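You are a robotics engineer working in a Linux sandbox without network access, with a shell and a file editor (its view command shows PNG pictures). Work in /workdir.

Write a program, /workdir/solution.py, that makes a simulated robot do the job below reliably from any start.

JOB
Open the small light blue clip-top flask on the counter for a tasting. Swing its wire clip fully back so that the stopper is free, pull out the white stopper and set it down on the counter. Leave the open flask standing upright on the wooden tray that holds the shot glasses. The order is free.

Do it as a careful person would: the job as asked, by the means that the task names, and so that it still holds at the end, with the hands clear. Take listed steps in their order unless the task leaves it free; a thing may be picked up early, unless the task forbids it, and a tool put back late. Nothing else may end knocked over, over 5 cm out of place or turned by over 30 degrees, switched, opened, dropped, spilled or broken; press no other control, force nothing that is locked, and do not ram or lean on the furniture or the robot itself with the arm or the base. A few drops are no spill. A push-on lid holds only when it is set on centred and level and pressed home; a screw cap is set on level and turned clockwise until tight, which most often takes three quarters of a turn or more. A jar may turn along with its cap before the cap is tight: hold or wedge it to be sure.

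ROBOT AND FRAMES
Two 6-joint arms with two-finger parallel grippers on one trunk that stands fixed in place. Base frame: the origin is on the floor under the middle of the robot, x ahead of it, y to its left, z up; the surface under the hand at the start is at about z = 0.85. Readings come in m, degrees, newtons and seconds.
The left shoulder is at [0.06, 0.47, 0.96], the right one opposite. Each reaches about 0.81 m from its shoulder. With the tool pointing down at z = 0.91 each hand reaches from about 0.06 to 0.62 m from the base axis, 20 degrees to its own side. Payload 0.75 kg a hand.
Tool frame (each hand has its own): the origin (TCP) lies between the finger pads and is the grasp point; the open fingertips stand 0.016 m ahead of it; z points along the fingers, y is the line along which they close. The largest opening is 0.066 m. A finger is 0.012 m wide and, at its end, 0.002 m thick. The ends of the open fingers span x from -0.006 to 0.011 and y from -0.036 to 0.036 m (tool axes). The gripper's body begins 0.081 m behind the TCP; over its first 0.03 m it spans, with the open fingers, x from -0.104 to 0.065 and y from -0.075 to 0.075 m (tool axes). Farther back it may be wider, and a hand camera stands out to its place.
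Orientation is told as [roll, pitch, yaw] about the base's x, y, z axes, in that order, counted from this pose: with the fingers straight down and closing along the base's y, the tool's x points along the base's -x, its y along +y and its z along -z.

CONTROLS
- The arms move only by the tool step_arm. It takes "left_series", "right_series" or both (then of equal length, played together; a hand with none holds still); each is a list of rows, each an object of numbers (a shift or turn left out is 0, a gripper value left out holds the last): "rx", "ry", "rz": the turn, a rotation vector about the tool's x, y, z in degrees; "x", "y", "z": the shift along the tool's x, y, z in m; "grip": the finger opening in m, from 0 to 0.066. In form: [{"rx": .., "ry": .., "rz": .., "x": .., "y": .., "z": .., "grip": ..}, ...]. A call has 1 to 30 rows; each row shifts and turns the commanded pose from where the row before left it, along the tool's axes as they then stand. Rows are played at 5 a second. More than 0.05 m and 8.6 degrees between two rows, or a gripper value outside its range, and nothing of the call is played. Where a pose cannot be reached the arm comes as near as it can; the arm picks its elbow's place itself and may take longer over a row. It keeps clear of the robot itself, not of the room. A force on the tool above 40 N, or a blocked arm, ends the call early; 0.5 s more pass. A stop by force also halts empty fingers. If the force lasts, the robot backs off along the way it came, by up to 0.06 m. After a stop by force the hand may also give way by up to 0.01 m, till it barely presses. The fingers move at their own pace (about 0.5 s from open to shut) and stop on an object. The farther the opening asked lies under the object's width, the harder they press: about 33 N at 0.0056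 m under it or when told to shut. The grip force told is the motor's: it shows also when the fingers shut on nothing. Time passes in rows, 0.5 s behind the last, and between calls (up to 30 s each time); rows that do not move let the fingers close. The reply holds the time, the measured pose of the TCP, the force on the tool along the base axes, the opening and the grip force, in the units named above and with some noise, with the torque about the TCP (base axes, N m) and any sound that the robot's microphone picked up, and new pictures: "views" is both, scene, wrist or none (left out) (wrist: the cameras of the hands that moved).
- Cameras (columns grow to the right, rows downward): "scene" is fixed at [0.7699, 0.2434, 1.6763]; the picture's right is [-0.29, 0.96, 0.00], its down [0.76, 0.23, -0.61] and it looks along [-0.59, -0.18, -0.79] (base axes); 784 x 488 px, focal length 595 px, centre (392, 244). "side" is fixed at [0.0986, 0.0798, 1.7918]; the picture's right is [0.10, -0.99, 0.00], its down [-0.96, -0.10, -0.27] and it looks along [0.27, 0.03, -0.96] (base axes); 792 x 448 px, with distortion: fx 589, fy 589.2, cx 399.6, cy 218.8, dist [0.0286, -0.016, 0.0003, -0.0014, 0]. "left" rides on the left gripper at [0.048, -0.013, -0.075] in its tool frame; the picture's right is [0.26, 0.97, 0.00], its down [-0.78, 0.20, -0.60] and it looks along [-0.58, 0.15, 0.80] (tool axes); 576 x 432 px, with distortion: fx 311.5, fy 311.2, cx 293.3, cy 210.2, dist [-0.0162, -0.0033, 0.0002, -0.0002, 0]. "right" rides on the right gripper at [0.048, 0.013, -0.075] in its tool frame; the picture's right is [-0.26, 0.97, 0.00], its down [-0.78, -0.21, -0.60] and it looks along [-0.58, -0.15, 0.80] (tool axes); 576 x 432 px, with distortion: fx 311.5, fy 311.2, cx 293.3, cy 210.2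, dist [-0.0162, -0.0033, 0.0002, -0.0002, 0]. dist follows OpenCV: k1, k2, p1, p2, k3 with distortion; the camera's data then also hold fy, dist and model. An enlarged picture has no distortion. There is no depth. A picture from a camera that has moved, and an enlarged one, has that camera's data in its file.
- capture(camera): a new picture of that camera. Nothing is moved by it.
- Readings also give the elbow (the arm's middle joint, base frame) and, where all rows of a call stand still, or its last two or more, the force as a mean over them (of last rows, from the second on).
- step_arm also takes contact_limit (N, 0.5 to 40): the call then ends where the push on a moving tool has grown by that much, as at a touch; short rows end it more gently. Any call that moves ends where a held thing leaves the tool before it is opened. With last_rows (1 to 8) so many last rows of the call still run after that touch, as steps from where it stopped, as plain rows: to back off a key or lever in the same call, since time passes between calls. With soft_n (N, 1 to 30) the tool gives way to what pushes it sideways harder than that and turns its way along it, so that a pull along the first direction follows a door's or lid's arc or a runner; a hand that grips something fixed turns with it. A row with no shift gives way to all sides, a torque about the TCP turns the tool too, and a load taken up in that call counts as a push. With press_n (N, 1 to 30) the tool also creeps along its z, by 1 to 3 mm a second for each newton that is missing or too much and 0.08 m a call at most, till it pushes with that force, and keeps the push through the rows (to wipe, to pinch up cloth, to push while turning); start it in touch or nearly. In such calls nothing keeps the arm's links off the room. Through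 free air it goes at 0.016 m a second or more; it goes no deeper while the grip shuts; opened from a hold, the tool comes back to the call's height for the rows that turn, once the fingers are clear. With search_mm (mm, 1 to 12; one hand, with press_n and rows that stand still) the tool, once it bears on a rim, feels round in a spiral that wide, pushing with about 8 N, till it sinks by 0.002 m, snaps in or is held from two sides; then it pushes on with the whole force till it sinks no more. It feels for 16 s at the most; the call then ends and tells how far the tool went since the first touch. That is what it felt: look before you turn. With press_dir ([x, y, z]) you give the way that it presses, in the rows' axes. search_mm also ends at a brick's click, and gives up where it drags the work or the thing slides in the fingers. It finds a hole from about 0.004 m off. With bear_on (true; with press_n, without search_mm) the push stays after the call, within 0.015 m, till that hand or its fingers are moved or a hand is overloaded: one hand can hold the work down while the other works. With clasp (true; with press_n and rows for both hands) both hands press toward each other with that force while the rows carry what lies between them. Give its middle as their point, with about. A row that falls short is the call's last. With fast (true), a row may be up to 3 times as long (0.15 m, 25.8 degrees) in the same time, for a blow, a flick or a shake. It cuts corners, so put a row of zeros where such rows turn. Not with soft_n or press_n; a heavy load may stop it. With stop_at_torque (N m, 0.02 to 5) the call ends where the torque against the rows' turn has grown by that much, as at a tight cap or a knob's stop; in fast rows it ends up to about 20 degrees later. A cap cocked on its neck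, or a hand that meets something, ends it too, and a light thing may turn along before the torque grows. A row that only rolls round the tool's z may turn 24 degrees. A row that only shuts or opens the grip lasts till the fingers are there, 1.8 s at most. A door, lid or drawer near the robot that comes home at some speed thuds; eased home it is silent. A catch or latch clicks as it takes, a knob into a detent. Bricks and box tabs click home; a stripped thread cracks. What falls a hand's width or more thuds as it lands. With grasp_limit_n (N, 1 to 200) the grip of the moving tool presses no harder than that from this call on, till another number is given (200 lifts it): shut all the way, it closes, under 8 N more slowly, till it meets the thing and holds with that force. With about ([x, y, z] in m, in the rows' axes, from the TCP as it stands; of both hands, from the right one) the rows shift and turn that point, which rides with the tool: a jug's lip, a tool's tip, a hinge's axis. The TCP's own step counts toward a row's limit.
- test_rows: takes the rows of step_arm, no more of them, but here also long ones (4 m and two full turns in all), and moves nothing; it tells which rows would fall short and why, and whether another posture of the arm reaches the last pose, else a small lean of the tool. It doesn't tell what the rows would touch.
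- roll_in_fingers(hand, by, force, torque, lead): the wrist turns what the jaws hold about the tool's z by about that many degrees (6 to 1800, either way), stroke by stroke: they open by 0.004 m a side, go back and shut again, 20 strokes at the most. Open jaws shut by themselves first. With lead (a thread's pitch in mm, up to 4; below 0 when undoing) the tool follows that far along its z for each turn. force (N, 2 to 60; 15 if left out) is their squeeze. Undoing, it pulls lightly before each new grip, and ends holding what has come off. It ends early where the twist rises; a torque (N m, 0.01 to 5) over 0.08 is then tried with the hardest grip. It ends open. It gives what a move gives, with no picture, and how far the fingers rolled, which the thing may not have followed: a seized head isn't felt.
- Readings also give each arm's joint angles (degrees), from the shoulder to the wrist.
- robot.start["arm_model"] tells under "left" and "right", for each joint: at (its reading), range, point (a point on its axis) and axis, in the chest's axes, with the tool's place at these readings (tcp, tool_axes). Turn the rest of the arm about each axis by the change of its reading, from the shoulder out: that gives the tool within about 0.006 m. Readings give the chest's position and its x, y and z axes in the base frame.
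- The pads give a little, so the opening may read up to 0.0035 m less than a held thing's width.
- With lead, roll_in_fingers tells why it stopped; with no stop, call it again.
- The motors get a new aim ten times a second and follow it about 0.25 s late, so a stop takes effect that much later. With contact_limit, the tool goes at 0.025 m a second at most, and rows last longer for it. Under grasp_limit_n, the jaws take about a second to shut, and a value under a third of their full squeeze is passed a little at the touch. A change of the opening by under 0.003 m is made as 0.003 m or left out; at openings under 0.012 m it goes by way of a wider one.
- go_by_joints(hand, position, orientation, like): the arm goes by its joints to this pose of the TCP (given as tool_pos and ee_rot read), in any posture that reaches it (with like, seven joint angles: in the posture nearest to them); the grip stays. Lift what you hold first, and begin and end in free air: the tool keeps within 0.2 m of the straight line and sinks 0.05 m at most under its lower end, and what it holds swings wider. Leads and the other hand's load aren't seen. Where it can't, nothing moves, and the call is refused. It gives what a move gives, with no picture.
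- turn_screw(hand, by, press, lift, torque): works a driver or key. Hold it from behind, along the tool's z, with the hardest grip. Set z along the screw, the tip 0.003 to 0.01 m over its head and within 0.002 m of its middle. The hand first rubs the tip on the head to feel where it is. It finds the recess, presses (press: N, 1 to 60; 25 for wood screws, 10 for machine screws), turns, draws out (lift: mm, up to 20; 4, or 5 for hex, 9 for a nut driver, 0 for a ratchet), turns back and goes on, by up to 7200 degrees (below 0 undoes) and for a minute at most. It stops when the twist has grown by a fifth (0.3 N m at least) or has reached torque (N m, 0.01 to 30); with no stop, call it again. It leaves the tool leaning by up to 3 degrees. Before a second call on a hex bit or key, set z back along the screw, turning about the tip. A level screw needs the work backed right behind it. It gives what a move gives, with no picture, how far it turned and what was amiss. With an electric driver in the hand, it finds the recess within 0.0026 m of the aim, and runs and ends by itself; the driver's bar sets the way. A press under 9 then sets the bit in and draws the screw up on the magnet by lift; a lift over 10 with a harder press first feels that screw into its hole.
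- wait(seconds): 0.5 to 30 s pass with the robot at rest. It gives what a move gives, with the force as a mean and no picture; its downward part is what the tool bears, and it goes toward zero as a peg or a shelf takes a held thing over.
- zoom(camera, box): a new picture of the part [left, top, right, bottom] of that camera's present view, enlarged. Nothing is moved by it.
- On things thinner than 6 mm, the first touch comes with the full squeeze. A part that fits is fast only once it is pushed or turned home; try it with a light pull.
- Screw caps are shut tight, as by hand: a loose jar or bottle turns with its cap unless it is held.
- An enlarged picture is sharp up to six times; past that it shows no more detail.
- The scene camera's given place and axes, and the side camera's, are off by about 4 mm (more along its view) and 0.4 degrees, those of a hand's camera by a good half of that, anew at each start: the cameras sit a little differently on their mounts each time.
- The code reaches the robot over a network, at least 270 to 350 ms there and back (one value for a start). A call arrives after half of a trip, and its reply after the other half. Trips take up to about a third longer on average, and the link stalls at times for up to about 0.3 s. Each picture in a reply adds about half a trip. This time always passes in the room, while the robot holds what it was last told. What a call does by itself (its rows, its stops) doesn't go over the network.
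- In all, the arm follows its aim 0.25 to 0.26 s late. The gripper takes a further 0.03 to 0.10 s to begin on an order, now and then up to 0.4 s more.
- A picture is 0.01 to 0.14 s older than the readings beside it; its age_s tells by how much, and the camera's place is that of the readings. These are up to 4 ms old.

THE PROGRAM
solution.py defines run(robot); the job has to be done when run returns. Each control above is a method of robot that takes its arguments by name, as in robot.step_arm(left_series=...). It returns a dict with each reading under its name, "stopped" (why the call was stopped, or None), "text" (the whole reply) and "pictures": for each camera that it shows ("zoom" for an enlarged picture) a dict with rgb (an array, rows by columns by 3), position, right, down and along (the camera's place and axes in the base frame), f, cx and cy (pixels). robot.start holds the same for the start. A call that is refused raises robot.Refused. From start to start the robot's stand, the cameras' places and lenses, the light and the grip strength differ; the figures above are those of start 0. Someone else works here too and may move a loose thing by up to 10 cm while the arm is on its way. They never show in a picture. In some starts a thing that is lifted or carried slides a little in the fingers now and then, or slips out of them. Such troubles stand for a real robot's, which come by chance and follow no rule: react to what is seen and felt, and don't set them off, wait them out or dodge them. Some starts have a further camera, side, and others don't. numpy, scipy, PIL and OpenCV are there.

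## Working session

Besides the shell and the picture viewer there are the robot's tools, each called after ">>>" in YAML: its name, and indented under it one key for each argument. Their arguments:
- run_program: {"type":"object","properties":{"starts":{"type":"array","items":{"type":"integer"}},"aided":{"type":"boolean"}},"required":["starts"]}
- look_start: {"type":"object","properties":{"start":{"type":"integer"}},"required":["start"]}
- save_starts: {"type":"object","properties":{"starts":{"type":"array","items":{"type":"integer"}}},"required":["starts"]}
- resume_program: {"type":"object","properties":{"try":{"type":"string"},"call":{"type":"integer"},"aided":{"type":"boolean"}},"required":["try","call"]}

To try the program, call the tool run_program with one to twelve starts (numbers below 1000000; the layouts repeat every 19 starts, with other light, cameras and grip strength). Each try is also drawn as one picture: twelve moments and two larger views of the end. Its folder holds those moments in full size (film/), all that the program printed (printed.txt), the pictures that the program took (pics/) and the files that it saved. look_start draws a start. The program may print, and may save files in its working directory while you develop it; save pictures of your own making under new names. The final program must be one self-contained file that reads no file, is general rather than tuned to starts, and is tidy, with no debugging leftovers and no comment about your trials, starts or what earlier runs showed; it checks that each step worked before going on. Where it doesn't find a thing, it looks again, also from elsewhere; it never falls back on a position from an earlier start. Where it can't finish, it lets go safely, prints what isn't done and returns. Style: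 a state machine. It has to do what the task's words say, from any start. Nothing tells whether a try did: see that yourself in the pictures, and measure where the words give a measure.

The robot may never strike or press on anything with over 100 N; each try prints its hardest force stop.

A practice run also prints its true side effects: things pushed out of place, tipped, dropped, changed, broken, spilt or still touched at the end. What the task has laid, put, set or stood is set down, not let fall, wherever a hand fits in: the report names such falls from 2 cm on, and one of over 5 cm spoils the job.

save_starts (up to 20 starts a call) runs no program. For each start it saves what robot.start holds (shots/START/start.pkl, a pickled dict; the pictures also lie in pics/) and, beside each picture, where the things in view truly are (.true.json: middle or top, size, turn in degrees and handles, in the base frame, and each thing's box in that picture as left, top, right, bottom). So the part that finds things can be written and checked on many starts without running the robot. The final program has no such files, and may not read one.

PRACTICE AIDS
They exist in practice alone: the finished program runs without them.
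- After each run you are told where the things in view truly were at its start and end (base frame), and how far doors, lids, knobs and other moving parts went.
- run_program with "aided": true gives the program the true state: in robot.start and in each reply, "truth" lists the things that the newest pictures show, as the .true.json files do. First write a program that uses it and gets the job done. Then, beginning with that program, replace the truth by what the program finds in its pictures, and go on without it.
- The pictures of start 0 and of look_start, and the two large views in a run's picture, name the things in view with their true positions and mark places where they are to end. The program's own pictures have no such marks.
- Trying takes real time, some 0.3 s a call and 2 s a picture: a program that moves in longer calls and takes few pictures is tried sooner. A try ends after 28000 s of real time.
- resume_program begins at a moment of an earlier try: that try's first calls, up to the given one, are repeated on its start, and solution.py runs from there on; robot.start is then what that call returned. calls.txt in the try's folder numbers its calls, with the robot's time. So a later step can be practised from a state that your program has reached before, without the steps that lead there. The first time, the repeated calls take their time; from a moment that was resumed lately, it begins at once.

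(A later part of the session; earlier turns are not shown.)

```bash
cd /workdir && cat src/b_*.py
```

```text
# ---------------------------------------------------------------- pictures

class View:
    """A picture freed of distortion, with its camera (x right, y down, z along the view)."""

    def __init__(self, picture, correction=0.0):
        self.f = picture["f"]
        self.centre = np.array([picture["cx"], picture["cy"]]) - 0.5
        self.rgb = np.ascontiguousarray(picture["rgb"], np.uint8)
        if "dist" in picture:
            plain = np.array([[self.f, 0, self.centre[0]], [0, self.f, self.centre[1]], [0, 0, 1]])
            lens = plain.copy()
            lens[1, 1] = picture.get("fy", self.f)
            maps = cv2.initUndistortRectifyMap(lens, np.array(picture["dist"], float), None, plain,
                                               self.rgb.shape[1::-1], cv2.CV_32FC1)
            self.rgb = cv2.remap(self.rgb, *maps, cv2.INTER_CUBIC, borderMode=cv2.BORDER_REPLICATE)
        axes = np.array([picture["right"], picture["down"], picture["along"]], float).T
        self.camera = Pose(np.add(picture["position"], correction), Rotation.from_matrix(axes).as_matrix())
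        self.size = np.array(self.rgb.shape[1::-1])
        self.tone = np.log(self.rgb.astype(np.float32) + 25.0)

    def depth(self, points):
        return (np.asarray(points) - self.camera.p) @ self.camera.R[:, 2]

    def project(self, points):
        local = (np.asarray(points) - self.camera.p) @ self.camera.R
        return self.centre + self.f * local[..., :2] / np.maximum(local[..., 2:], 0.01)

    def ray(self, pixel):
        direction = self.camera.R @ np.append((np.asarray(pixel) - self.centre) / self.f, 1.0)
        return direction / norm(direction)

    def at_height(self, pixel, z):
        """Where the ray through a pixel meets the level z."""
        direction = self.ray(pixel)
        return self.camera.p + direction * (z - self.camera.p[2]) / min(direction[2], -1e-3)

    def shows(self, pixels, margin=3.0):
        return np.all((pixels >= margin) & (pixels <= self.size - 1 - margin), axis=-1)


def sample(image, pixels):
    """Interpolated values of an image on a grid of pixel positions."""
    return cv2.remap(image, np.asarray(pixels, np.float32), None, cv2.INTER_LINEAR,
                     borderMode=cv2.BORDER_REPLICATE)


# ---------------------------------------------------------------- the flask's shape
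# Its frame: origin under the foot, z up, y along the clip's hinge; the clip swings toward +x,
# the side that bears the red charm.

PIVOT_Z = 114.0 * MM
CLIP_RADIUS = 37.7 * MM
CLIP_HALF_WIDTH = 13.0 * MM
CLIP_OPEN = 85.0
WIRE_RADIUS = 1.0 * MM
STOPPER_Z = 144.5 * MM
STOPPER_FOOT = 10.5 * MM
BODY, STOPPER, WIRE = range(3)


def rings(*sections):
    """Points on elliptic sections given as (z, half depth, half width) in mm."""
    around = np.linspace(0.0, 2.0 * np.pi, 48, endpoint=False)
    return MM * np.vstack([np.c_[x * np.cos(around), y * np.sin(around), np.full(48, z)]
                           for z, x, y in sections])


BODY_POINTS = rings((9.5, 11.6, 16.8), (20, 11.9, 19.7), (30, 12.1, 21.8), (40, 12.2, 23.2),
                    (50, 12.3, 24.0), (60, 12.3, 24.0), (70, 12.2, 23.1), (80, 12.1, 21.2),
                    (90, 11.9, 18.3), (100, 11.5, 14.2), (105, 11.1, 11.6), (107, 9.8, 10.0))
STOPPER_POINTS = rings((140.3, 9.8, 9.8), (147.6, 9.8, 9.8), (149.0, 8.4, 8.4))


def clip_point(angle, radius, side):
    """A point of the clip in the flask's frame; side runs from -1 to 1 across it."""
    angle = np.radians(angle)
    return np.stack(np.broadcast_arrays(radius * np.sin(angle), side * CLIP_HALF_WIDTH,
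                                        PIVOT_Z + radius * np.cos(angle)), -1)


@dataclass(frozen=True)
class Flask:
    """Where the flask is, the state of its parts, and how well each part matched a picture."""
    pose: Pose
    clip: float = 0.0
    parts: tuple = (BODY, STOPPER, WIRE)
    match: tuple = (0.0, 0.0, 0.0)

    @property
    def top(self):
        return self.pose(STOPPER_Z * UP)

    @property
    def score(self):
        return sum(self.match[part] for part in self.parts)

    @property
    def seen(self):
        top = self.match[STOPPER] + 0.4 * self.match[WIRE] * (WIRE in self.parts)
        return self.match[BODY] > 0.45 or (STOPPER in self.parts and top > 0.38)


def outline(view, pose, cloud, count):
    """Evenly spaced points on a convex part's silhouette, and the outward normals in the picture."""
    pixels = view.project(pose(cloud))
    hull = cv2.convexHull(pixels.astype(np.float32), returnPoints=False)[:, 0]
    after = np.roll(hull, -1)
    sight = pose.inverse()(view.camera.p) - cloud[hull]
    sight /= np.linalg.norm(sight, axis=1, keepdims=True)
    lengths = np.linalg.norm(np.cross(cloud[after] - cloud[hull], sight), axis=1) + 1e-9
    ends = np.cumsum(lengths)
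    places = (np.arange(count) + 0.5) / count * ends[-1]
    edge = np.searchsorted(ends, places)
    share = ((ends[edge] - places) / lengths[edge])[:, None]
    points = share * cloud[hull[edge]] + (1.0 - share) * cloud[after[edge]]
    return points, normals_of(pixels[after[edge]] - pixels[hull[edge]])


def normals_of(tangents):
    return tangents[:, ::-1] * [1.0, -1.0] / (np.linalg.norm(tangents, axis=1, keepdims=True) + 1e-9)


def wire_line(view, flask):
    """Points on the middle of the clip's wire, but for those that are seen end-on or lie behind the neck."""
    radii = np.linspace(0.008, CLIP_RADIUS - 0.003, 18)
    stretches = (clip_point(flask.clip, radii, -1.0), clip_point(flask.clip, radii, 1.0),
                 clip_point(flask.clip, CLIP_RADIUS, np.linspace(-0.8, 0.8, 16)))
    points, normals = [], []
    for line in stretches:
        ends = flask.pose(line[[0, -1]])
        run = np.diff(view.project(ends), axis=0)
        if norm(run) * view.depth(ends[0]) / view.f > 0.25 * norm(ends[1] - ends[0]):
            points.append(line)
            normals.append(np.repeat(normals_of(run), len(line), axis=0))
    points, normals = np.vstack(points), np.vstack(normals)
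    sight = flask.pose.inverse()(view.camera.p) - points
    share = -(points * sight)[:, :2].sum(axis=1) / (sight[:, :2] ** 2).sum(axis=1)
    nearest = points + np.maximum(share, 0.0)[:, None] * sight
    seen = (np.hypot(nearest[:, 0], nearest[:, 1]) > 10.0 * MM) | (nearest[:, 2] > 149.0 * MM)
    return points[seen], normals[seen]


def stopper_line(view, pose):
    """The silhouette of the stopper's head, with the near halves of its lower rim and of its top face's rim."""
    points, normals = outline(view, pose, STOPPER_POINTS, 60)
    upper = points[:, 2] > STOPPER_POINTS[0, 2] + 0.5 * MM
    facing = turn((heading_of(pose.inverse()(view.camera.p)) + np.linspace(-70.0, 70.0, 14))[:, None] * UP)
    rims = [facing @ point for point in (STOPPER_POINTS[0], STOPPER_POINTS[48])]
    return (np.vstack([points[upper], *rims]),
            np.vstack([normals[upper], *(-normals_of(np.gradient(view.project(pose(rim)), axis=0)) for rim in rims)]))


def part_line(view, flask, part):
    if part == BODY:
        return outline(view, flask.pose, BODY_POINTS, 110)
    return stopper_line(view, flask.pose) if part == STOPPER else wire_line(view, flask)


def edge_evidence(view, places, normals, part, reach):
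    """How much the picture looks like this part's edge, from 0 to 1, along each normal.

    Gives the offsets (m), the evidence for each place and offset, and pixels per metre.
    """
    scale = view.f / np.maximum(view.depth(places), 0.02)
    step = WIRE_RADIUS / 6.0
    pad = 18
    offsets = step * np.arange(-int(reach / step) - pad, int(reach / step) + pad + 1)
    across = normals * scale[:, None]
    along = across[:, ::-1] * [1.0, -1.0]
    grid = view.project(places)[:, None] + offsets[:, None] * across[:, None]
    tone = np.mean([sample(view.tone, grid + side * MM * along[:, None])
                    for side in (-0.8, -0.4, 0.0, 0.4, 0.8)], axis=0)
    blur = max(0.35 * MM if part == BODY else 0.2 * MM, 0.7 / np.median(scale)) / step
    slope = gaussian_filter1d(tone, blur, axis=1, order=1) * blur * 2.5
    if part == BODY:
        evidence = saturated(slope[..., 0] - slope[..., 1], 0.09)
    elif part == STOPPER:
        inside = np.roll(whiteness(gaussian_filter1d(tone, blur, axis=1)), int(2.0 * blur + 2.0), axis=1)
        evidence = saturated(-slope[..., 1:].mean(axis=2), 0.08) * inside
    else:
        colour = slope - slope.mean(axis=2, keepdims=True)
        power = (slope ** 2).mean(axis=2) + 6.0 * (colour ** 2).mean(axis=2)
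        edge = power / (power + 0.5 * gaussian_filter1d(power, 2.5 * blur, axis=1) + 0.06 ** 2)
        evidence = np.roll(edge, 6, axis=1) * np.roll(edge, -6, axis=1) * greyness(gaussian_filter1d(tone, 4.0, axis=1)) ** 0.5
    evidence *= view.shows(grid)
    return offsets[pad:-pad], evidence[:, pad:-pad], scale


def saturated(value, half):
    value = np.maximum(value, 0.0)
    return value ** 2 / (value ** 2 + half ** 2)


def greyness(tone):
    return 1.0 / (1.0 + (np.ptp(tone, axis=-1) / 0.4) ** 4)


def whiteness(tone):
    return np.clip((tone.min(axis=-1) - 4.6) / 0.7, 0.0, 1.0) / (1.0 + (np.ptp(tone, axis=-1) / 0.3) ** 4)


def varied(flask, change, about):
    """The flask shifted (mm) and turned (degrees) about a point, with its clip swung on (degrees)."""
    pose = flask.pose.turned(turn(change[3:6]), about).shifted(change[:3] * MM)
    return replace(flask, pose=pose, clip=flask.clip + change[6])


def matched(views, flask):
    """The flask with the mean evidence that the views give for each part."""
    match = []
    for part in (BODY, STOPPER, WIRE):
        found = [np.zeros(3)]
        for view in views:
            points, normals = part_line(view, flask, part)
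            places = flask.pose(points)
            evidence = edge_evidence(view, places, normals, part, 0.6 * MM if part == BODY else 0.35 * MM)[1]
            found.append(evidence.max(axis=1)[view.shows(view.project(places))])
        match.append(float(np.concatenate(found).mean()))
    return replace(flask, match=tuple(match))


def fit_flask(views, guess, spread, blurs=(2.5, 2.0, 1.5, 1.0, 0.8, 0.6, 0.5, 0.4)):
    """Draws the model onto the edges in the views.

    spread is the guess's uncertainty, in the terms of varied(); blurs are the search widths in mm.
    """
    about = guess.pose(0.1 * UP)
    change = np.zeros(7)
    prior = np.diag(1.0 / np.maximum(spread, 1e-3) ** 2)
    for blur in blurs:
        flask = varied(guess, change, about)
        hinge, pivot = flask.pose.R[:, 1], flask.pose(PIVOT_Z * UP)
        slopes, evidences, noises, widths = [], [], [], []
        for view in views:
            for part in flask.parts:
                points, normals = part_line(view, flask, part)
                places = flask.pose(points)
                offsets, evidence, scale = edge_evidence(view, places, normals, part, 3.5 * blur * MM)
                arms = places - about - change[:3] * MM
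                motions = ([np.tile(axis * MM, (len(places), 1)) for axis in np.eye(3)]
                           + [np.radians(np.cross(axis, arms)) for axis in np.eye(3)]
                           + [np.radians(np.cross(hinge, places - pivot)) * (part == WIRE)])
                moved = view.project(places + 0.1 * np.array(motions)) - view.project(places)
                slopes.append((10.0 * (moved * normals).sum(axis=2) / scale / MM).T)
                evidences.append(evidence ** 3)
                noises.append(np.hypot(1.6 if part == BODY else 0.7, 2.0 / scale / MM))
                widths.append(np.full((len(places), 1), min(blur, 1.5) if part == STOPPER else blur))
        slope, evidence, noise = np.vstack(slopes), np.vstack(evidences), np.concatenate(noises)
        step = np.zeros(7)
        for _ in range(5):
            weight = evidence * np.exp(-0.5 * ((offsets / MM - (slope @ step)[:, None]) / np.vstack(widths)) ** 2)
            total = weight.sum(axis=1)
            wanted = weight @ offsets / MM / (total + 1e-9)
            weighted = slope.T * total / (total + 0.15) / (noise ** 2 + (2.0 * blur) ** 2)
            step = np.linalg.solve(weighted @ slope + prior, weighted @ wanted - prior @ change)
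        change = change + step
    return matched(views, varied(guess, change, about))


def blueness(view):
    """How much each pixel has the flask's light blue, from 0 to 1."""
    red, green, blue = np.moveaxis(cv2.GaussianBlur(view.tone, (0, 0), 0.8), 2, 0)
    return (np.clip((green - red - 0.02) / 0.06, 0, 1)
            * np.clip((1.2 * (green - red) + 0.07 - (blue - green)) / 0.05, 0, 1)
            * np.clip((0.36 - (blue - green)) / 0.06, 0, 1) * np.clip((blue - green + 0.04) / 0.04, 0, 1))


def slid_onto_colours(view, guess, reach):
    """The guess shifted across the view, by up to reach, to where it best covers blue and white."""
    scale = view.f / view.depth(guess.pose(PIVOT_Z * UP))
    shrink = min(1.0, 1.0 / MM / scale)
    pad = int(reach * scale * shrink)
    layers = [(BODY_POINTS, blueness(view))] + [(STOPPER_POINTS, 2.0 * whiteness(view.tone))] * (STOPPER in guess.parts)
    score = 0.0
    for cloud, colour in layers:
        colour = cv2.resize(colour, None, fx=shrink, fy=shrink, interpolation=cv2.INTER_AREA)
        hull = cv2.convexHull((view.project(guess.pose(cloud)) * shrink + pad).astype(np.int32))
        inside = cv2.fillConvexPoly(np.zeros(np.add(colour.shape, 2 * pad), np.float32), hull, 1.0)
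        pattern = 2.0 * inside - cv2.dilate(inside, np.ones((9, 9), np.uint8))
        score += cv2.matchTemplate(pattern, colour, cv2.TM_CCORR)
        score -= cv2.matchTemplate(inside, np.full_like(colour, 0.3), cv2.TM_CCORR)
    shift = (pad - np.array(cv2.minMaxLoc(score)[3])) / shrink / scale
    return replace(guess, pose=guess.pose.shifted(view.camera.R[:, :2] @ shift))


def rough_fit(view, guess, spread, reach):
    """The best fit from several starts, up to reach across the view."""
    sight = view.ray(view.project(guess.pose(PIVOT_Z * UP)))
    fits = []
    for depth in np.array([-1.2, 0.0, 1.2]) * spread[0] * MM:
        start = slid_onto_colours(view, replace(guess, pose=guess.pose.shifted(depth * sight)), reach)
        fits += [fit_flask([view], replace(start, pose=start.pose.backed(drop * MM)), spread) for drop in (-3, 0, 3)]
    return max(fits, key=lambda fit: fit.score)


def fit_clip(views, flask):
    """The flask with its clip sought over the whole travel; in doubt it has not gone back toward shut."""
    loose = np.array([1.5, 1.5, 1.5, 2.0, 0.3, 5.0, 4.0])
    wires = [fit_flask(views, replace(flask, clip=angle, parts=(WIRE,)), loose, (2.0, 1.4, 1.0, 0.6))
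             for angle in np.linspace(0.0, CLIP_OPEN + 5.0, 16)]
    fits = []
    for wire in sorted(wires, key=lambda fit: fit.match[WIRE])[-3:] + [flask]:
        for swing in (-12.0, -6.0, 0.0, 6.0, 12.0) if wire is flask and flask.clip > 45.0 else (-6.0, 0.0, 6.0):
            start = Flask(flask.pose @ upright(0.0, 0.0, 0.0, swing), np.clip(wire.clip, 0.0, CLIP_OPEN),
                          flask.parts + (WIRE,))
            fits.append(fit_flask(views, start, np.array([3.0, 3.0, 3.0, 1.5, 1.5, 3.0, 2.0])))
    return max(fits, key=lambda fit: fit.score + 2.0 * fit.match[WIRE] - 0.4 * (fit.clip < flask.clip - 20.0))
```

```bash
cd /workdir && cat src/c_*.py src/d_*.py
```

```text
# ---------------------------------------------------------------- finding things

CELL = 2.0 * MM
COUNTER = np.stack(np.meshgrid(np.arange(0.1, 0.9, CELL), np.arange(-0.6, 0.7, CELL), [COUNTER_Z],
                               indexing="ij"), -1)[:, :, 0]
TRAY_HALF = np.array([0.114, 0.164])
TRAY_RIMS = (0.040, 0.048)
TRAY_FLOOR = 0.009
TRAY_HEIGHT = 0.062
CHARM_POINTS = MM * np.array([[15.0, y, z] for y in (-8.0, -6.0, -4.0) for z in (46.0, 52.0, 58.0, 64.0)])
LYING = Pose(MM * np.array([-58.0, 0.0, 14.0]), turn([0.0, 90.0, 0.0]))
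HALF_ROUND = upright(0.0, 0.0, 0.0, 180.0)
# Silhouettes of the open fingers for a camera on the tool's +y side.
FINGER_OUTLINES = MM * np.array([[[14.1, 41, -8], [9.1, 33, 13.9], [-1.5, 33, 14.9], [-3.7, 33, -10]],
                                 [[-9.2, -33, -10], [-3.4, -33, 18], [7.2, -33, 17.9], [13.2, -41, -8]]])


def mount_error(view, tool):
    """How far a hand's camera sits from its given place, in tool axes, told by the open fingers."""
    side = np.sign(tool.inverse()(view.camera.p)[1])
    edges = np.array([np.linspace(a, b, 14)[1:-1] for finger in FINGER_OUTLINES * [1.0, side, 1.0]
                      for a, b in zip(finger, finger[1:])])
    outward = -side * normals_of(np.gradient(view.project(tool(edges)), axis=1).reshape(-1, 2))
    cube = np.stack(np.meshgrid(*[np.linspace(-1.0, 1.0, 15)] * 3), -1).reshape(-1, 1, 3)
    error = np.zeros(3)
    for span, blur in ((9.0 * MM, 3.0), (3.0 * MM, 1.5), (1.0 * MM, 1.0)):
        red = cv2.GaussianBlur(view.rgb[..., 0].astype(np.float32), (0, 0), blur)
        pixels = view.project(tool(edges.reshape(-1, 3) - error - span * cube))
        contrast = (sample(red, pixels + blur * outward) - sample(red, pixels - blur * outward)).mean(axis=1)
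        error = error + span * cube[contrast.argmax(), 0]
    return error if contrast.max() > 15.0 else np.zeros(3)


def seen_at(view, image, points):
    """Values of a one-channel image at a grid of places; 0 where the view does not show them."""
    pixels = view.project(points)
    return sample(image.astype(np.float32), pixels) * (view.shows(pixels) & (view.depth(points) > 0.03))


def best_cell(score):
    return COUNTER[np.unravel_index(score.argmax(), score.shape)]


def standing_map(view):
    """For each cell of the counter, how much the view looks as if the flask stood there."""
    blue = blueness(view)
    aside = np.cross(COUNTER - view.camera.p, UP)
    aside /= np.linalg.norm(aside, axis=2, keepdims=True) + 1e-9
    inside, around = ([seen_at(view, blue, COUNTER + MM * (z * UP + way * width * aside))
                       for z in heights for way in (-1.0, 1.0)]
                      for width, heights in ((7.0, (20, 38, 56, 74, 92)), (34.0, (20, 56, 92, 130))))
    return cv2.GaussianBlur(np.mean(inside, axis=0) - 1.5 * np.mean(around, axis=0), (0, 0), 2.0)


def standing_fit(view, guess, headings=range(0, 360, 30)):
    """The best fit of a flask that stands near the guess, with about one of these headings."""
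    spread = np.array([15.0, 15.0, 0.5, 0.5, 0.5, 20.0, 1.0])
    fits = []
    for heading in headings:
        start = slid_onto_colours(view, replace(guess, pose=upright(*guess.pose.p, heading)), 0.04)
        shift = view.at_height(view.project(start.top), guess.top[2]) - start.top
        fits.append(fit_flask([view], replace(start, pose=start.pose.shifted(shift)), spread))
    return max(fits, key=lambda fit: fit.score)


def fallen_map(view):
    """For each cell of the counter, how much the view looks as if the flask lay there."""
    blue = seen_at(view, blueness(view), COUNTER + LYING.p[2] * UP)
    return cv2.GaussianBlur(blue, (0, 0), 0.012 / CELL) - 2.0 * cv2.GaussianBlur(blue, (0, 0), 0.06 / CELL)


def fallen_fit(view, guess):
    """The best fit of a flask that lies with its middle near the guess's foot, with any heading."""
    spread = np.array([12.0, 12.0, 5.0, 6.0, 6.0, 20.0, 1.0])
    starts = (replace(guess, pose=upright(*guess.pose.p, heading) @ LYING) for heading in range(0, 360, 30))
    return max((fit_flask([view], slid_onto_colours(view, start, 0.03), spread) for start in starts),
               key=lambda fit: fit.score)


def charm_way(view, pose):
    """A vector toward the flask's side with the red charm; the longer, the more clearly the view tells it."""
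    red, green, blue = np.moveaxis(cv2.GaussianBlur(view.tone, (0, 0), 1.0), 2, 0)
    slack = int(2.0 * MM * view.f / view.depth(pose.p)) + 1
    redness = cv2.dilate(saturated(red - 2.0 * green + blue - 0.15, 0.12), np.ones((2 * slack + 1,) * 2, np.uint8))
    body = cv2.convexHull(view.project(pose(BODY_POINTS)).astype(np.float32))
    way = np.zeros(3)
    for frame in (pose, pose @ HALF_ROUND):
        pixels = view.project(frame(CHARM_POINTS))
        covered = np.array([cv2.pointPolygonTest(body, tuple(pixel), False) > 0 for pixel in pixels])
        shown = view.shows(pixels) & ~(covered & (frame.inverse()(view.camera.p)[0] < 0.0))
        way += frame.R[:, 0] * np.mean(shown * (sample(redness, pixels[None])[0] - 0.3))
    return way


def facing(flask, way):
    """The flask, turned half round if its +x does not point this way."""
    return flask if flask.pose.R[:, 0] @ way >= 0.0 else replace(flask, pose=flask.pose @ HALF_ROUND)


def woodness(view):
    """How much each pixel has the colour of wood, from 0 to 1."""
    red, green, blue = np.moveaxis(cv2.GaussianBlur(view.tone, (0, 0), 1.0), 2, 0)
    return np.clip((red - green - 0.02) / 0.06, 0, 1) * np.clip((green - blue - 0.06) / 0.08, 0, 1)


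def stopper_map(view, z):
    """For each cell at this level, how much the view shows a small pale thing there with wood all round it."""
    places = COUNTER + (z - COUNTER_Z) * UP
    ring = cv2.circle(np.zeros((27, 27), np.uint8), (13, 13), 13, 1)
    light, grey, wood = (cv2.GaussianBlur(seen_at(view, image, places), (0, 0), 0.003 / CELL)
                         for image in (view.tone.min(axis=2), greyness(view.tone), woodness(view)))
    return (light - cv2.dilate(light, ring)) * grey * np.clip(2.0 * cv2.filter2D(wood, -1, ring / ring.sum()) - 0.6, 0, 1)


def find_stopper(views, near, reach):
    """The place, level with a point and within reach of it, where the views show the stopper; or None."""
    scores = np.maximum([stopper_map(view, near[2]) for view in views], 0.0)
    score = (scores.max(axis=0) + scores.min(axis=0)) * (np.linalg.norm(COUNTER - near, axis=2) < reach)
    return np.append(best_cell(score)[:2], near[2]) if score.max() > 0.2 else None


def edge_map(view, height):
    """The edges on wood as seen from above, in complex numbers: strength, and twice the normal's heading."""
    places = COUNTER + height * UP
    tone = cv2.GaussianBlur(sample(view.tone[..., 1], view.project(places)), (0, 0), 0.8)
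    slope = np.gradient(tone, axis=0) + 1j * np.gradient(tone, axis=1)
    wood = cv2.erode(seen_at(view, woodness(view), places), np.ones((7, 7), np.uint8))
    return wood * saturated(np.abs(slope), 0.035) * np.exp(2j * np.angle(slope))


def find_tray(views, last=None):
    """The pose of the rectangle of wooden walls that the views show best, in doubt near the last one; or None."""
    edges = [sum(edge_map(view, height) for view in views) for height in TRAY_RIMS]
    steps = CELL * np.arange(-120, 121)
    offsets = np.stack(np.meshgrid(steps, steps, indexing="ij"), -1)
    found = []
    for heading in range(-90, 90, 3):
        beyond = np.abs(offsets @ turn(heading * UP)[:2, :2]) - TRAY_HALF
        walls = []
        for axis in (0, 1):
            across = (edges[axis] * np.exp(-2j * np.radians(heading + 90.0 * axis))).real.astype(np.float32)
            narrow, wide = (np.exp(-0.5 * (beyond[..., axis] / width) ** 2) * (beyond[..., 1 - axis] < 0.0)
                            for width in (0.011, 0.025))
            walls.append(cv2.filter2D(across, -1, narrow / narrow.sum() - 0.7 * wide / wide.sum()))
        score = np.sqrt(np.maximum(walls[0], 0.0) * np.maximum(walls[1], 0.0))
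        score *= (score > 0.09) * (1.0 + 0.4 * (np.linalg.norm(COUNTER - last.p, axis=2) < 0.008) if last else 1.0)
        found.append((upright(*best_cell(score), heading), score.max()))
    tray, score = max(found, key=lambda entry: entry[1])
    return tray if score > 0.0 else None


def beyond_tray(tray, places):
    """How far places lie outside the tray's walls; negative inside."""
    return (np.abs(tray.inverse()(places)[..., :2]) - TRAY_HALF).max(axis=-1)


def free_spot(views, wish, allowed):
    """The allowed cell of the counter nearest to the wish that some view shows as bare wood."""
    clutters = []
    for view in views:
        clutter = np.abs(edge_map(view, 0.0)) ** 3 + 1.0 - seen_at(view, woodness(view), COUNTER)
        clutters.append(cv2.GaussianBlur(clutter, (0, 0), 0.006 / CELL))
    clutter = cv2.GaussianBlur(np.min(clutters, axis=0), (0, 0), 0.02 / CELL)
    distance = np.linalg.norm((COUNTER - wish)[..., :2], axis=2)
    return best_cell(allowed * 10.0 - clutter - 2.0 * distance)


# ---------------------------------------------------------------- arms

WIDE_OPEN = 0.066
# How far the tool trails its goal when it presses lightly or firmly.
LIGHT_TOUCH, FIRM_TOUCH = 0.004, 0.0065
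# Elbow angles under which an arm moves unevenly, and under which it is too stretched to work.
EASY_BEND, LEAST_BEND = 63.0, 47.0


class Trouble(Exception):
    """A step did not work."""


class Chain:
    """Kinematics of one arm, from the robot's own description."""

    def __init__(self, start, side):
        model = start["arm_model"][side]
        chest = np.array(start["chest position"])
        self.rest = np.array(model["at"])
        self.limits = np.array(model["range"]).T
        self.points = np.array(model["point"]) + chest
        self.axes = np.array(model["axis"])
        self.shoulder = self.points[1]
        self.tool = Pose(np.array(model["tcp"]) + chest,
                         Rotation.from_matrix(np.array(model["tool_axes"]).T).as_matrix())

    def forward(self, joints):
        """The tool's pose and Jacobian."""
        link = Pose(np.zeros(3), np.eye(3))
        points, axes = [], []
        for rotation, point, axis in zip(turn(self.axes * (joints - self.rest)[:, None]), self.points, self.axes):
            points.append(link(point))
            axes.append(link.R @ axis)
            link = link @ Pose(point - rotation @ point, rotation)
        tool = link @ self.tool
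        return tool, np.hstack([np.cross(axes, tool.p - np.array(points)), axes]).T

    def pose(self, joints):
        return self.forward(joints)[0]

    def solve(self, goal, joints):
        """Joint angles for a pose, sought from the given ones, and what is left of the distance."""
        weights = np.array([1.0, 1.0, 1.0, 0.2, 0.2, 0.2])
        for _ in range(60):
            tool, jacobian = self.forward(joints)
            miss = np.append(goal.p - tool.p, np.radians(turn_of(goal.R @ tool.R.T))) * weights
            if norm(miss) < 3e-5:
                break
            jacobian = jacobian * weights[:, None]
            damping = np.eye(6) * (1e-5 + 0.1 * miss @ miss)
            step = np.degrees(jacobian.T @ np.linalg.solve(jacobian @ jacobian.T + damping, miss))
            joints = np.clip(joints + step * min(1.0, 20.0 / np.abs(step).max()), *self.limits)
        return joints, norm(miss)

    def posture(self, goal):
        """Joint angles for a pose with the forearm least twisted; None where it is out of reach."""
        seeds = (np.append(self.rest[:4], [0.0, 60.0, roll]) for roll in (0.0, -120.0, 120.0))
        found = [joints for joints, miss in (self.solve(goal, seed) for seed in seeds) if miss < 0.001]
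        return min(found, key=lambda joints: abs(joints[4]) + 360.0 * (joints[5] < 0.0), default=None)

    def bend(self, goal):
        """The elbow's angle at a pose; 0 where it is out of reach."""
        joints = self.posture(goal)
        return 0.0 if joints is None else joints[3]


class Arm:
    """One arm. Poses are in the terms of its own readings; commands make up for sag, friction and load."""

    # Degrees by which a joint trails its command: a fixed part, and a part per metre of the wrist's reach.
    SAG = np.array([[0.0, 0.0, 0.0, -0.43, 0.25, 0.0, 0.0], [0.0, -2.9, 0.0, 0.0, 0.0, 0.0, 0.0]])
    FRICTION = np.array([[0.12, 0.32, 0.0, 0.37, 0.1, 0.18, 0.14], [0.0, 1.86, 0.0, 0.0, 0.0, 0.0, 0.0]])
    STIFFNESS = np.array([157.0, 300.0, 1.0, 400.0, 100.0, 120.0, 40.0])
    MOST_TRIM = 0.4

    def __init__(self, rig, side):
        start = rig.robot.start
        self.rig, self.side = rig, side
        self.chain = Chain(start, side)
        self.read(start)
        self.restart()
        self.trim = np.zeros(7)
        self.mount = mount_error(View(start["pictures"][side]), self.pose)
        self.flask = None

    def read(self, reply):
        rotation = Rotation.from_euler("xyz", reply[self.side + "_ee_rot"], degrees=True)
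        self.pose = Pose(np.array(reply[self.side + "_tool_pos"]), rotation.as_matrix() @ TOOL_DOWN)
        self.joints = self.chain.solve(self.pose, np.array(reply[self.side + "_joint angles"]))[0]
        self.opening = reply[self.side + "_gripper_width"]
        self.squeeze = reply[self.side + "_grasp_force"]

    @property
    def holding(self):
        return self.squeeze > 12.0 and 0.008 < self.opening < 0.056

    @property
    def outward(self):
        return level(heading_of(self.pose.p - self.chain.shoulder))

    def go(self, goal):
        """Goes to a pose by the joints; the rows that follow then start from a known command."""
        joints = self.chain.posture(goal)
        if joints is None:
            raise Trouble(f"the {self.side} arm does not reach {np.round(goal.p, 2)}")
        self.stay()
        self.goal, self.goal_joints = goal, joints
        command = self.chain.pose(joints + self.lead())
        angles = Rotation.from_matrix(command.R @ TOOL_DOWN).as_euler("xyz", degrees=True)
        reply = self.rig.robot.go_by_joints(hand=self.side, position=command.p.tolist(),
                                            orientation=angles.tolist(), like=joints.tolist())
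        self.command = command
        self.rig.take_in(reply, [self])

    def restart(self):
        """Takes the measured pose as the commanded one, as the robot does after a stop."""
        self.stay()
        self.command = self.pose

    def stay(self):
        """Makes the present pose the goal, with no push and no lead against friction."""
        self.goal, self.goal_joints = self.pose, self.joints
        self.way, self.force = np.zeros(7), np.zeros(3)

    def lead(self):
        """How far the command has to lie beyond the goal, in degrees of each joint."""
        wrist = self.goal.backed(0.2).p - self.chain.shoulder
        jacobian = self.chain.forward(self.goal_joints)[1]
        return ([1.0, norm(wrist[:2])] @ (self.SAG + self.FRICTION * self.way) + self.trim
                + np.degrees(self.force @ jacobian[:3] / self.STIFFNESS))

    def rows(self, path, stride=0.048):
        """Rows that lead through a list of joint angles while the tool presses with self.force."""
        rows = []
        for joints in path:
            self.way = np.clip(self.way + (joints - self.goal_joints) / 0.03, -1.0, 1.0)
            self.goal, self.goal_joints = self.chain.pose(joints), joints
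            start, end = self.command, self.chain.pose(joints + self.lead())
            parts = 1 + int(max(norm(end.p - start.p) / stride, norm(turn_of(start.R.T @ end.R)) / 8.4))
            for part in range(parts):
                command = start.toward(end, (part + 1) / parts)
                step = self.command.inverse() @ command
                rows.append(dict(zip(("x", "y", "z", "rx", "ry", "rz"), np.append(step.p, turn_of(step.R)).tolist())))
                self.command = command
        return rows

    def bearing(self, force):
        """Rows that bring the tool's push to this force while it stays in place."""
        self.force = force
        return self.rows([self.goal_joints], stride=0.005)

    def line(self, goals, speed):
        """Joint angles along straight lines from the present goal through these poses."""
        path, start, joints = [], self.goal, self.goal_joints
        for goal in goals:
            count = 1 + int(max(norm(goal.p - start.p), 0.003 * norm(turn_of(start.R.T @ goal.R))) / (0.2 * speed))
            for index in range(count):
                joints, miss = self.chain.solve(start.toward(goal, (index + 1) / count), joints)
                if miss > 0.003:
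                    raise Trouble(f"the {self.side} arm does not reach {np.round(goal.p, 2)}")
                path.append(joints)
            start = goal
        return path

    def push(self, *goals, speed=0.03):
        """Moves on from the last goal, with no correction: for work in contact."""
        self.rig.play({self: self.rows(self.line(goals, speed))})

    def move(self, *goals, speed=0.08, within=np.inf):
        """Moves through free air, and makes up what is missing until the tool is that near."""
        for _ in range(3):
            self.stay()
            self.push(*goals, speed=speed)
            self.trim = np.clip(self.trim + 0.4 * (self.goal_joints - self.joints), -self.MOST_TRIM, self.MOST_TRIM)
            if norm(self.pose.p - self.goal.p) < within:
                break
            goals = goals[-1:]

    def feel(self, *goals):
        """Moves through these poses one by one; tells whether the tool got through without being held up."""
        for goal in goals:
            self.push(goal)
            if norm(self.pose.p - goal.p) > 0.011:
                return False
        return True

    def touch_down(self, depth, lag=FIRM_TOUCH):
        """Goes down in small steps until the tool is held up by that lag; tells whether it was within that depth."""
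        self.stay()
        for _ in range(int((depth + lag) / 0.003) + 1):
            self.push(self.goal.shifted(-0.003 * UP))
            if self.pose.p[2] - self.goal.p[2] > lag:
                return True
        return False

    def grip(self, opening, force=200.0):
        self.rig.play({self: [{"grip": float(min(opening, WIDE_OPEN))}]}, grasp_limit_n=force)

    def grasp(self):
        """Closes gently, then firmly; tells whether the fingers hold something."""
        self.grip(0.0, force=8.0)
        self.grip(0.0)
        return self.holding

    def let_go(self, opening=WIDE_OPEN):
        self.rig.relax(self)
        self.grip(self.opening + 0.008)
        self.grip(opening)


class Rig:
    """The robot's arms and cameras."""

    def __init__(self, robot):
        self.robot = robot
        self.arms = {side: Arm(self, side) for side in ("left", "right")}
        self.fixed = [camera for camera in ("scene", "side") if camera in robot.start["pictures"]]

    def play(self, series, **options):
        """Plays the rows of one arm, or of both together, and lets them come to rest."""
        count = 1 + max(map(len, series.values()))
        series = {arm: rows + [{"x": 0.0}] * (count - len(rows)) for arm, rows in series.items()}
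        for first in range(0, count, 30):
            batch = {arm.side + "_series": rows[first:first + 30] for arm, rows in series.items()}
            self.take_in(self.robot.step_arm(**batch, **options), series)

    def take_in(self, reply, moved):
        """Takes the readings from the reply to a move of these arms."""
        for arm in self.arms.values():
            arm.read(reply)
        if reply["stopped"]:
            for arm in moved:
                arm.restart()
            raise Trouble(reply["stopped"])

    def relax(self, *arms):
        """Eases off whatever these arms press with, leaving them where they are."""
        for arm in arms:
            arm.stay()
        self.play({arm: arm.bearing(np.zeros(3)) for arm in arms})

    def view(self, camera, box=None):
        """A new picture of a camera, or of a part of its view."""
        reply = self.robot.capture(camera=camera) if box is None else self.robot.zoom(camera=camera, box=box)
        picture = reply["pictures"][camera if box is None else "zoom"]
        arm = self.arms.get(camera)
        return View(picture, arm.pose.R @ arm.mount if arm else 0.0)

    def close_up(self, camera, view, point, radius):
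        """An enlarged picture of what lies within a radius of a point in the camera's present view."""
        half = np.clip(radius * view.f / max(view.depth(point), 0.02), 20.0, view.size[1] / 2.0)
        centre = np.clip(view.project(point), half, view.size - half)
        return self.view(camera, [int(edge) for edge in (*(centre - half), *(centre + half))])
```

```bash
cd /workdir && sed -n 1,330p src/e_*.py
```

```text
# ---------------------------------------------------------------- the job

@dataclass(frozen=True)
class Stance:
    """A tool's place at the flask, in mm, with y counted toward the arm's own side, and its aim in degrees."""
    x: float
    y: float
    z: float
    dip: float
    twist: float = 0.0

    def at(self, arm, back=0.0, flask=None):
        """The pose for this arm, drawn back from the flask's axis by a distance."""
        frame = flask or arm.flask.pose
        side = np.sign(frame.inverse()(arm.chain.shoulder)[1])
        heading = -side * (90.0 + self.twist)
        return frame @ Pose(MM * np.array([self.x, side * self.y, self.z]) - back * level(heading),
                            aim(heading, self.dip))

    def aimed(self, arm, axes, back=0.0):
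        """The pose for this arm, turned about the part that it works on until the tool has these axes."""
        pose, anchor = self.at(arm), arm.flask.pose(min(self.z * MM, STOPPER_Z) * UP)
        return pose.turned(axes @ pose.R.T, anchor).shifted(-back * level(heading_of(axes[:, 2])))


AT_NECK = Stance(-2.0, -16.0, 116.0, dip=28.0, twist=8.0)
AT_BODY = Stance(1.0, 9.0, 93.5, dip=28.0, twist=8.0)
OVER_CATCH = Stance(24.5, 11.0, 174.0, dip=45.0)
AT_STOPPER = Stance(0.0, 5.0, 153.5, dip=45.0)
OVERLOOK = Stance(0.0, 35.0, 178.0, dip=45.0)
OVER_FALLEN = Stance(16.0, 0.0, 72.0, dip=18.0, twist=90.0)
FINGERTIP = np.array([0.008, 0.0, 0.016])
BODY_OPENING = 0.0285
CATCH_OPENING = 0.058
STOPPER_OPENING = 0.04
CLIP_FREE = 10.0
CLIP_BACK = 81.0
TRAVEL_Z = 1.07
CARRY_LIFT = TRAY_HEIGHT + 0.022
LOW_LIFT = 0.035
PULL_REACH = 0.72
# Uncertainties of an estimate of the flask, in the terms of varied().
UNSURE = np.array([12.0, 12.0, 12.0, 4.0, 4.0, 3.0, 2.0])
JOSTLED = np.array([5.0, 5.0, 4.0, 3.0, 3.0, 5.0, 5.0])
IN_HAND = np.array([4.0, 4.0, 4.0, 3.0, 3.0, 1.0, 1.0])
NEAR = np.array([3.0, 3.0, 3.0, 2.0, 2.0, 2.0, 2.0])
STEADY = np.array([3.0, 3.0, 3.0, 0.7, 0.7, 1.0, 2.0])


class State(Enum):
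    """The steps of the job; each value names the method that does it and returns the next state."""
    SURVEY = "survey"
    APPROACH = "approach"
    HOLD_NECK = "hold_neck"
    PRESENT = "present"
    RELEASE_CATCH = "release_catch"
    HOLD_BODY = "hold_body"
    SWING_CLIP = "swing_clip"
    CARRY = "carry"
    STEADY_FLASK = "steady_flask"
    PULL_STOPPER = "pull_stopper"
    LAY_STOPPER = "lay_stopper"
    LEAVE_FLASK = "leave_flask"
    RECOVER = "recover"
    STAND_UP = "stand_up"
    DRAW_NEARER = "draw_nearer"
    DONE = "done"


class Job:
    MOST_VISITS = 10

    def __init__(self, robot):
        self.failures = (Trouble, robot.Refused)
        self.rig = Rig(robot)
        self.holder, self.opener = self.arms = tuple(self.rig.arms.values())
        self.views, self.tray, self.misses = {}, None, []
        self.standing = self.held = None
        self.body_grip = AT_BODY
        self.clip = 0.0
        self.stopper_out = self.stopper_laid = self.flask_left = False

    def run(self):
        state, visits, reason = State.SURVEY, Counter(), "a step had no effect"
        while state is not State.DONE and visits[state] < self.MOST_VISITS:
            visits[state] += 1
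            try:
                state = getattr(self, state.value)()
            except self.failures as failure:
                state, reason = State.RECOVER, failure
        if state is not State.DONE:
            self.give_up()
        parts = {"the clip is not swung back": self.clip_back, "the stopper is not out": self.stopper_out,
                 "the stopper is not seen set down on the counter": self.stopper_laid,
                 "the open flask is not left standing on the tray": self.flask_left}
        if not all(parts.values()):
            print(f"Not finished ({reason}):", "; ".join(part for part, done in parts.items() if not done))

    def give_up(self):
        for arm in (self.opener, self.holder):
            try:
                self.clear(arm)
            except self.failures as failure:
                print(f"The {arm.side} hand could not be drawn back: {failure}")

    # ------------------------------------------------------------ the usual states

    def survey(self):
        """Finds the tray and the flask."""
        tray = None
        for views in self.vantages():
            tray = tray or find_tray(views.values(), self.tray)
            if tray:
                self.tray = tray
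                self.holder.flask = flask = self.spot_flask(views)
                if flask:
                    return State.APPROACH if flask.pose.tilt < 30.0 else State.STAND_UP
        raise Trouble(f"the {'flask' if tray else 'tray'} is not to be seen")

    def approach(self):
        """Brings the holder up to the flask, and makes sure that the flask has not been moved meanwhile."""
        holder = self.holder
        self.travel(holder, AT_NECK.at(holder, back=0.1))
        again = self.spot_flask(self.overview())
        if again and norm(again.top - holder.flask.top) > 0.02:
            holder.flask = again
            return State.APPROACH if again.pose.tilt < 30.0 else State.RECOVER
        flask = self.look(holder, UNSURE, reach=0.06)
        holder.flask = facing(flask, charm_way(self.rig.view(holder.side), flask.pose) + 0.2 * flask.pose.R[:, 0])
        holder.move(AT_NECK.at(holder, back=0.05))
        self.look(holder, NEAR, clip=True)
        return State.HOLD_NECK if self.clip < CLIP_FREE else State.HOLD_BODY

    def hold_neck(self):
        self.take_flask(AT_NECK)
        return State.PRESENT

    def present(self):
        """Brings the opener over the held flask; first moves the flask if it stands badly for what is left to do."""
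        opener = self.opener
        opener.flask = Flask(self.sighted())
        axes = OVERLOOK.at(opener).R
        if not self.suits_both(opener.flask.pose):
            axes = self.easy_axes() if self.clip > 50.0 else None
        if axes is None:
            self.bring_to_middle()
            opener.flask = Flask(self.sighted())
            axes = OVERLOOK.at(opener).R
        opener.grip(CATCH_OPENING)
        self.travel(opener, OVERLOOK.aimed(opener, axes, back=0.06))
        self.look(opener, UNSURE, reach=0.08)
        return State.RELEASE_CATCH if self.clip < CLIP_FREE else State.SWING_CLIP

    def release_catch(self):
        """Sets a fingertip on the stopper behind the clip's bar, and pushes harder until the bar gives way."""
        holder, opener = self.arms
        opener.move(OVER_CATCH.at(opener, back=0.03))
        self.look(opener, NEAR)
        self.home_in(opener, OVER_CATCH)
        if not opener.touch_down(0.014):
            raise Trouble("the fingertip missed the stopper")
        forward = opener.flask.pose.R[:, 0]
        # Along an arm its joints' friction bears most of the load, so less of that part is commanded.
        push, brace = (forward - 0.6 * (forward @ arm.outward) * arm.outward for arm in (opener, holder))
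        self.strain([(force * push - (2.0 + 0.1 * force) * UP, -force * brace - 3.0 * UP)
                     for force in np.arange(6.0, 37.0, 2.5)], 0.015 * forward)
        opener.move(opener.pose.shifted(0.015 * UP - 0.003 * forward), OVERLOOK.at(opener, back=0.02).shifted(0.01 * UP))
        self.straighten()
        self.look(opener, JOSTLED, reach=0.04, clip=True)
        return State.HOLD_NECK if self.clip < CLIP_FREE else State.HOLD_BODY

    def hold_body(self):
        """Takes the flask under the clip's pivot, which leaves the clip its whole way."""
        presented = self.holder.holding
        self.take_body()
        if presented:
            return State.SWING_CLIP
        return self.after_clip() if self.clip_back else State.PRESENT

    def swing_clip(self):
        """Leads the clip round to its stop with one finger, which starts just clear of the stopper's rim."""
        opener = self.opener
        opener.grip(STOPPER_OPENING)
        axes = OVERLOOK.at(opener).R if self.clip < 50.0 else opener.goal.R
        opener.move(OVERLOOK.aimed(opener, axes))
        frame = self.look(opener, JOSTLED, reach=0.04, clip=True).pose
        if self.clip < CLIP_FREE:
            raise Trouble("the clip is on its catch")
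        before = self.clip
        finger = axes @ FINGERTIP - 0.5 * STOPPER_OPENING * np.sign(axes[:, 1] @ frame.R[:, 0]) * axes[:, 1]
        side = np.sign(frame.inverse()(opener.chain.shoulder)[1])
        angles = np.linspace(min(self.clip, 65.0) - 13.0, CLIP_OPEN + 10.0, 9)
        tips = clip_point(angles, np.interp(angles, (0.0, 25.0, 45.0), (0.0305, 0.033, 0.03)),
                          side * np.interp(angles, (22.0, 50.0), (1.1, 0.2)))
        path = [Pose(tip - finger, axes) for tip in frame(tips)]
        opener.move(path[0].shifted(0.006 * UP), within=0.002)
        if self.clip < 28.0 and opener.touch_down(0.01, LIGHT_TOUCH):
            rise = opener.pose.p[2] + 0.002 - path[0].p[2]
            path = [pose.shifted(rise * share * UP) for pose, share in zip(path, np.linspace(1.0, 0.0, len(path)))]
        if opener.feel(*path):
            opener.touch_down(0.014, LIGHT_TOUCH)
        opener.move(opener.pose.backed(0.012).shifted(0.018 * UP), OVERLOOK.aimed(opener, axes))
        self.look(opener, NEAR, clip=True)
        if self.clip > CLIP_BACK:
            return self.after_clip()
        if self.clip > before + 5.0 or self.clip < 50.0:
            return State.SWING_CLIP
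        self.body_grip = replace(AT_BODY, z=max(self.body_grip.z - 2.0, AT_BODY.z - 4.0))
        return State.HOLD_BODY

    def carry(self):
        """Stands the flask on the tray, as near to its middle as the opener's reach allows."""
        self.park(self.opener)
        foot = self.sighted().p
        self.lift_flask(CARRY_LIFT)
        for _ in range(3):
            before = self.tray
            toward = self.opener.chain.shoulder - before.p
            spot = before.p + np.clip(norm(toward) - PULL_REACH, 0.04, 0.11) * level(heading_of(toward))
            goal = self.carried(foot, spot)
            self.move_flask(goal.shifted(CARRY_LIFT * UP))
            self.tray = find_tray(self.overview().values(), before) or before
            if norm(self.tray.p - before.p) < 0.015:
                break
        self.set_down(goal.shifted(TRAY_FLOOR * UP))
        if beyond_tray(self.tray, self.sighted().p) > -0.015:
            raise Trouble("the flask has missed the tray")
        return State.STEADY_FLASK

    def steady_flask(self):
        """Lets the flask settle, sees whether the clip has stayed back, and takes a new grip."""
        self.take_body(clip=True)
        return self.after_clip() if self.clip_back else State.PRESENT

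    def pull_stopper(self):
        """Grips the stopper's head and pulls against the holder, harder and harder, until it comes up."""
        opener = self.opener
        opener.flask = Flask(self.sighted())
        axes = self.easy_axes()
        if axes is None:
            self.bring_to_middle()
            return State.PULL_STOPPER
        opener.grip(STOPPER_OPENING)
        self.travel(opener, AT_STOPPER.aimed(opener, axes, back=0.06).backed(0.02))
        self.look(opener, UNSURE, reach=0.06)
        opener.move(AT_STOPPER.aimed(opener, axes, back=0.02).backed(0.015))
        self.look(opener, JOSTLED)
        self.home_in(opener, AT_STOPPER)
        if not opener.grasp():
            raise Trouble("the fingers missed the stopper")
        if not self.strain([(force * UP, -0.9 * force * UP) for force in np.arange(8.0, 54.0, 3.0)], 0.012 * UP):
            raise Trouble("the stopper does not come out")
        if not opener.holding:
            raise Trouble("the fingers slid off the stopper")
        self.stopper_out = True
        return State.LAY_STOPPER

    def lay_stopper(self):
        """Sets the stopper down on a bare place of the counter, and sees whether it is there."""
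        opener = self.opener
        spot = self.middle(allowed=np.linalg.norm(COUNTER - self.holder.flask.pose.p - [0.0, 0.02, 0.0], axis=2) > 0.14)
        dip = np.clip(np.degrees(np.arcsin(-opener.pose.R[2, 2])), 38.0, 45.0)
        over = Pose(spot + 0.05 * UP, aim(1.3 * heading_of(spot - opener.chain.shoulder), dip))
        high = max(opener.pose.p[2] + 0.01, COUNTER_Z + 0.19)
        opener.move(raised(opener.pose, high), raised(over, high - 0.04), over)
        if not (opener.holding and opener.touch_down(0.06)):
            raise Trouble("the stopper has not been set down")
        opener.let_go(STOPPER_OPENING)
        self.park(opener)
        self.stopper_laid = find_stopper(self.overview().values(), spot + 0.01 * UP, 0.08) is not None
        return self.after_clip()

    def leave_flask(self):
        """Lets the flask go, and sees whether it has stayed upright with its clip back."""
        holder = self.holder
        self.park(self.opener)
        holder.let_go()
        holder.move(holder.pose.shifted(-0.04 * level(heading_of(holder.pose.R[:, 2]))), speed=0.04)
        if (self.standing.inverse() @ self.look(holder, JOSTLED, clip=True).pose).tilt > 12.0:
            raise Trouble("the flask has not stayed upright")
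        if not self.clip_back:
            raise Trouble("the clip has not stayed back")
        self.park(holder)
        self.flask_left = True
        return State.DONE

    def after_clip(self):
        """The next state while the flask is held with its clip back."""
        if beyond_tray(self.tray, self.holder.flask.pose.p) > 0.0:
            return State.CARRY
        return State.LEAVE_FLASK if self.stopper_out else State.PULL_STOPPER

    # ------------------------------------------------------------ the states after a mishap

    def recover(self):
        """Goes on with a stopper that is in hand; else clears the hands, so that all can be looked at afresh."""
        self.rig.relax(*self.arms)
        if self.stopper_out and not self.stopper_laid and self.opener.holding:
            return State.LAY_STOPPER
        self.clear(self.opener)
        self.clear(self.holder)
        return State.SURVEY

    def stand_up(self):
        """Takes the fallen flask from above, turns it upright and stands it between the arms."""
        self.holder.flask = self.opener.flask = facing(self.holder.flask, UP)
        choice = self.easiest([(arm, OVER_FALLEN.at(arm).backed(0.04)) for arm in self.arms])
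        if not choice:
            return State.DRAW_NEARER
        arm = choice[0]
        held = self.pick_fallen(arm, OVER_FALLEN)
        goal = upright(*self.middle(), 180.0)
        arm.go(goal.shifted(0.1 * UP) @ held.inverse())
        arm.move(goal.shifted(LOW_LIFT * UP) @ held.inverse())
        guess = Flask(arm.pose @ held, self.clip, self.parts)
        flask = max((rough_fit(view, guess, 2.0 * UNSURE, 0.04) for view in self.close_ups(guess)), key=lambda fit: fit.score)
        if flask.seen:
            arm.move(arm.pose.turned(righting(flask.pose.R[:, 2]), arm.pose.p))
        self.clear(arm)
        return State.SURVEY

    def draw_nearer(self):
        """Lays a fallen flask that cannot be stood up from where it lies so that the opener can do it."""
        stances = [replace(OVER_FALLEN, dip=dip) for dip in (0.0, -18.0, -33.0, -45.0)]
        choices = [(arm, stance.at(arm).backed(0.04), stance) for stance in stances for arm in self.arms]
        arm, _, stance = self.easiest(choices[:-2]) or self.easiest(choices) or (None,) * 3
        if arm is None:
            raise Trouble("the fallen flask is out of reach")
        held = self.pick_fallen(arm, stance)
        goals = [upright(*spot, heading).shifted(0.06 * UP) @ LYING @ HALF_ROUND
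```

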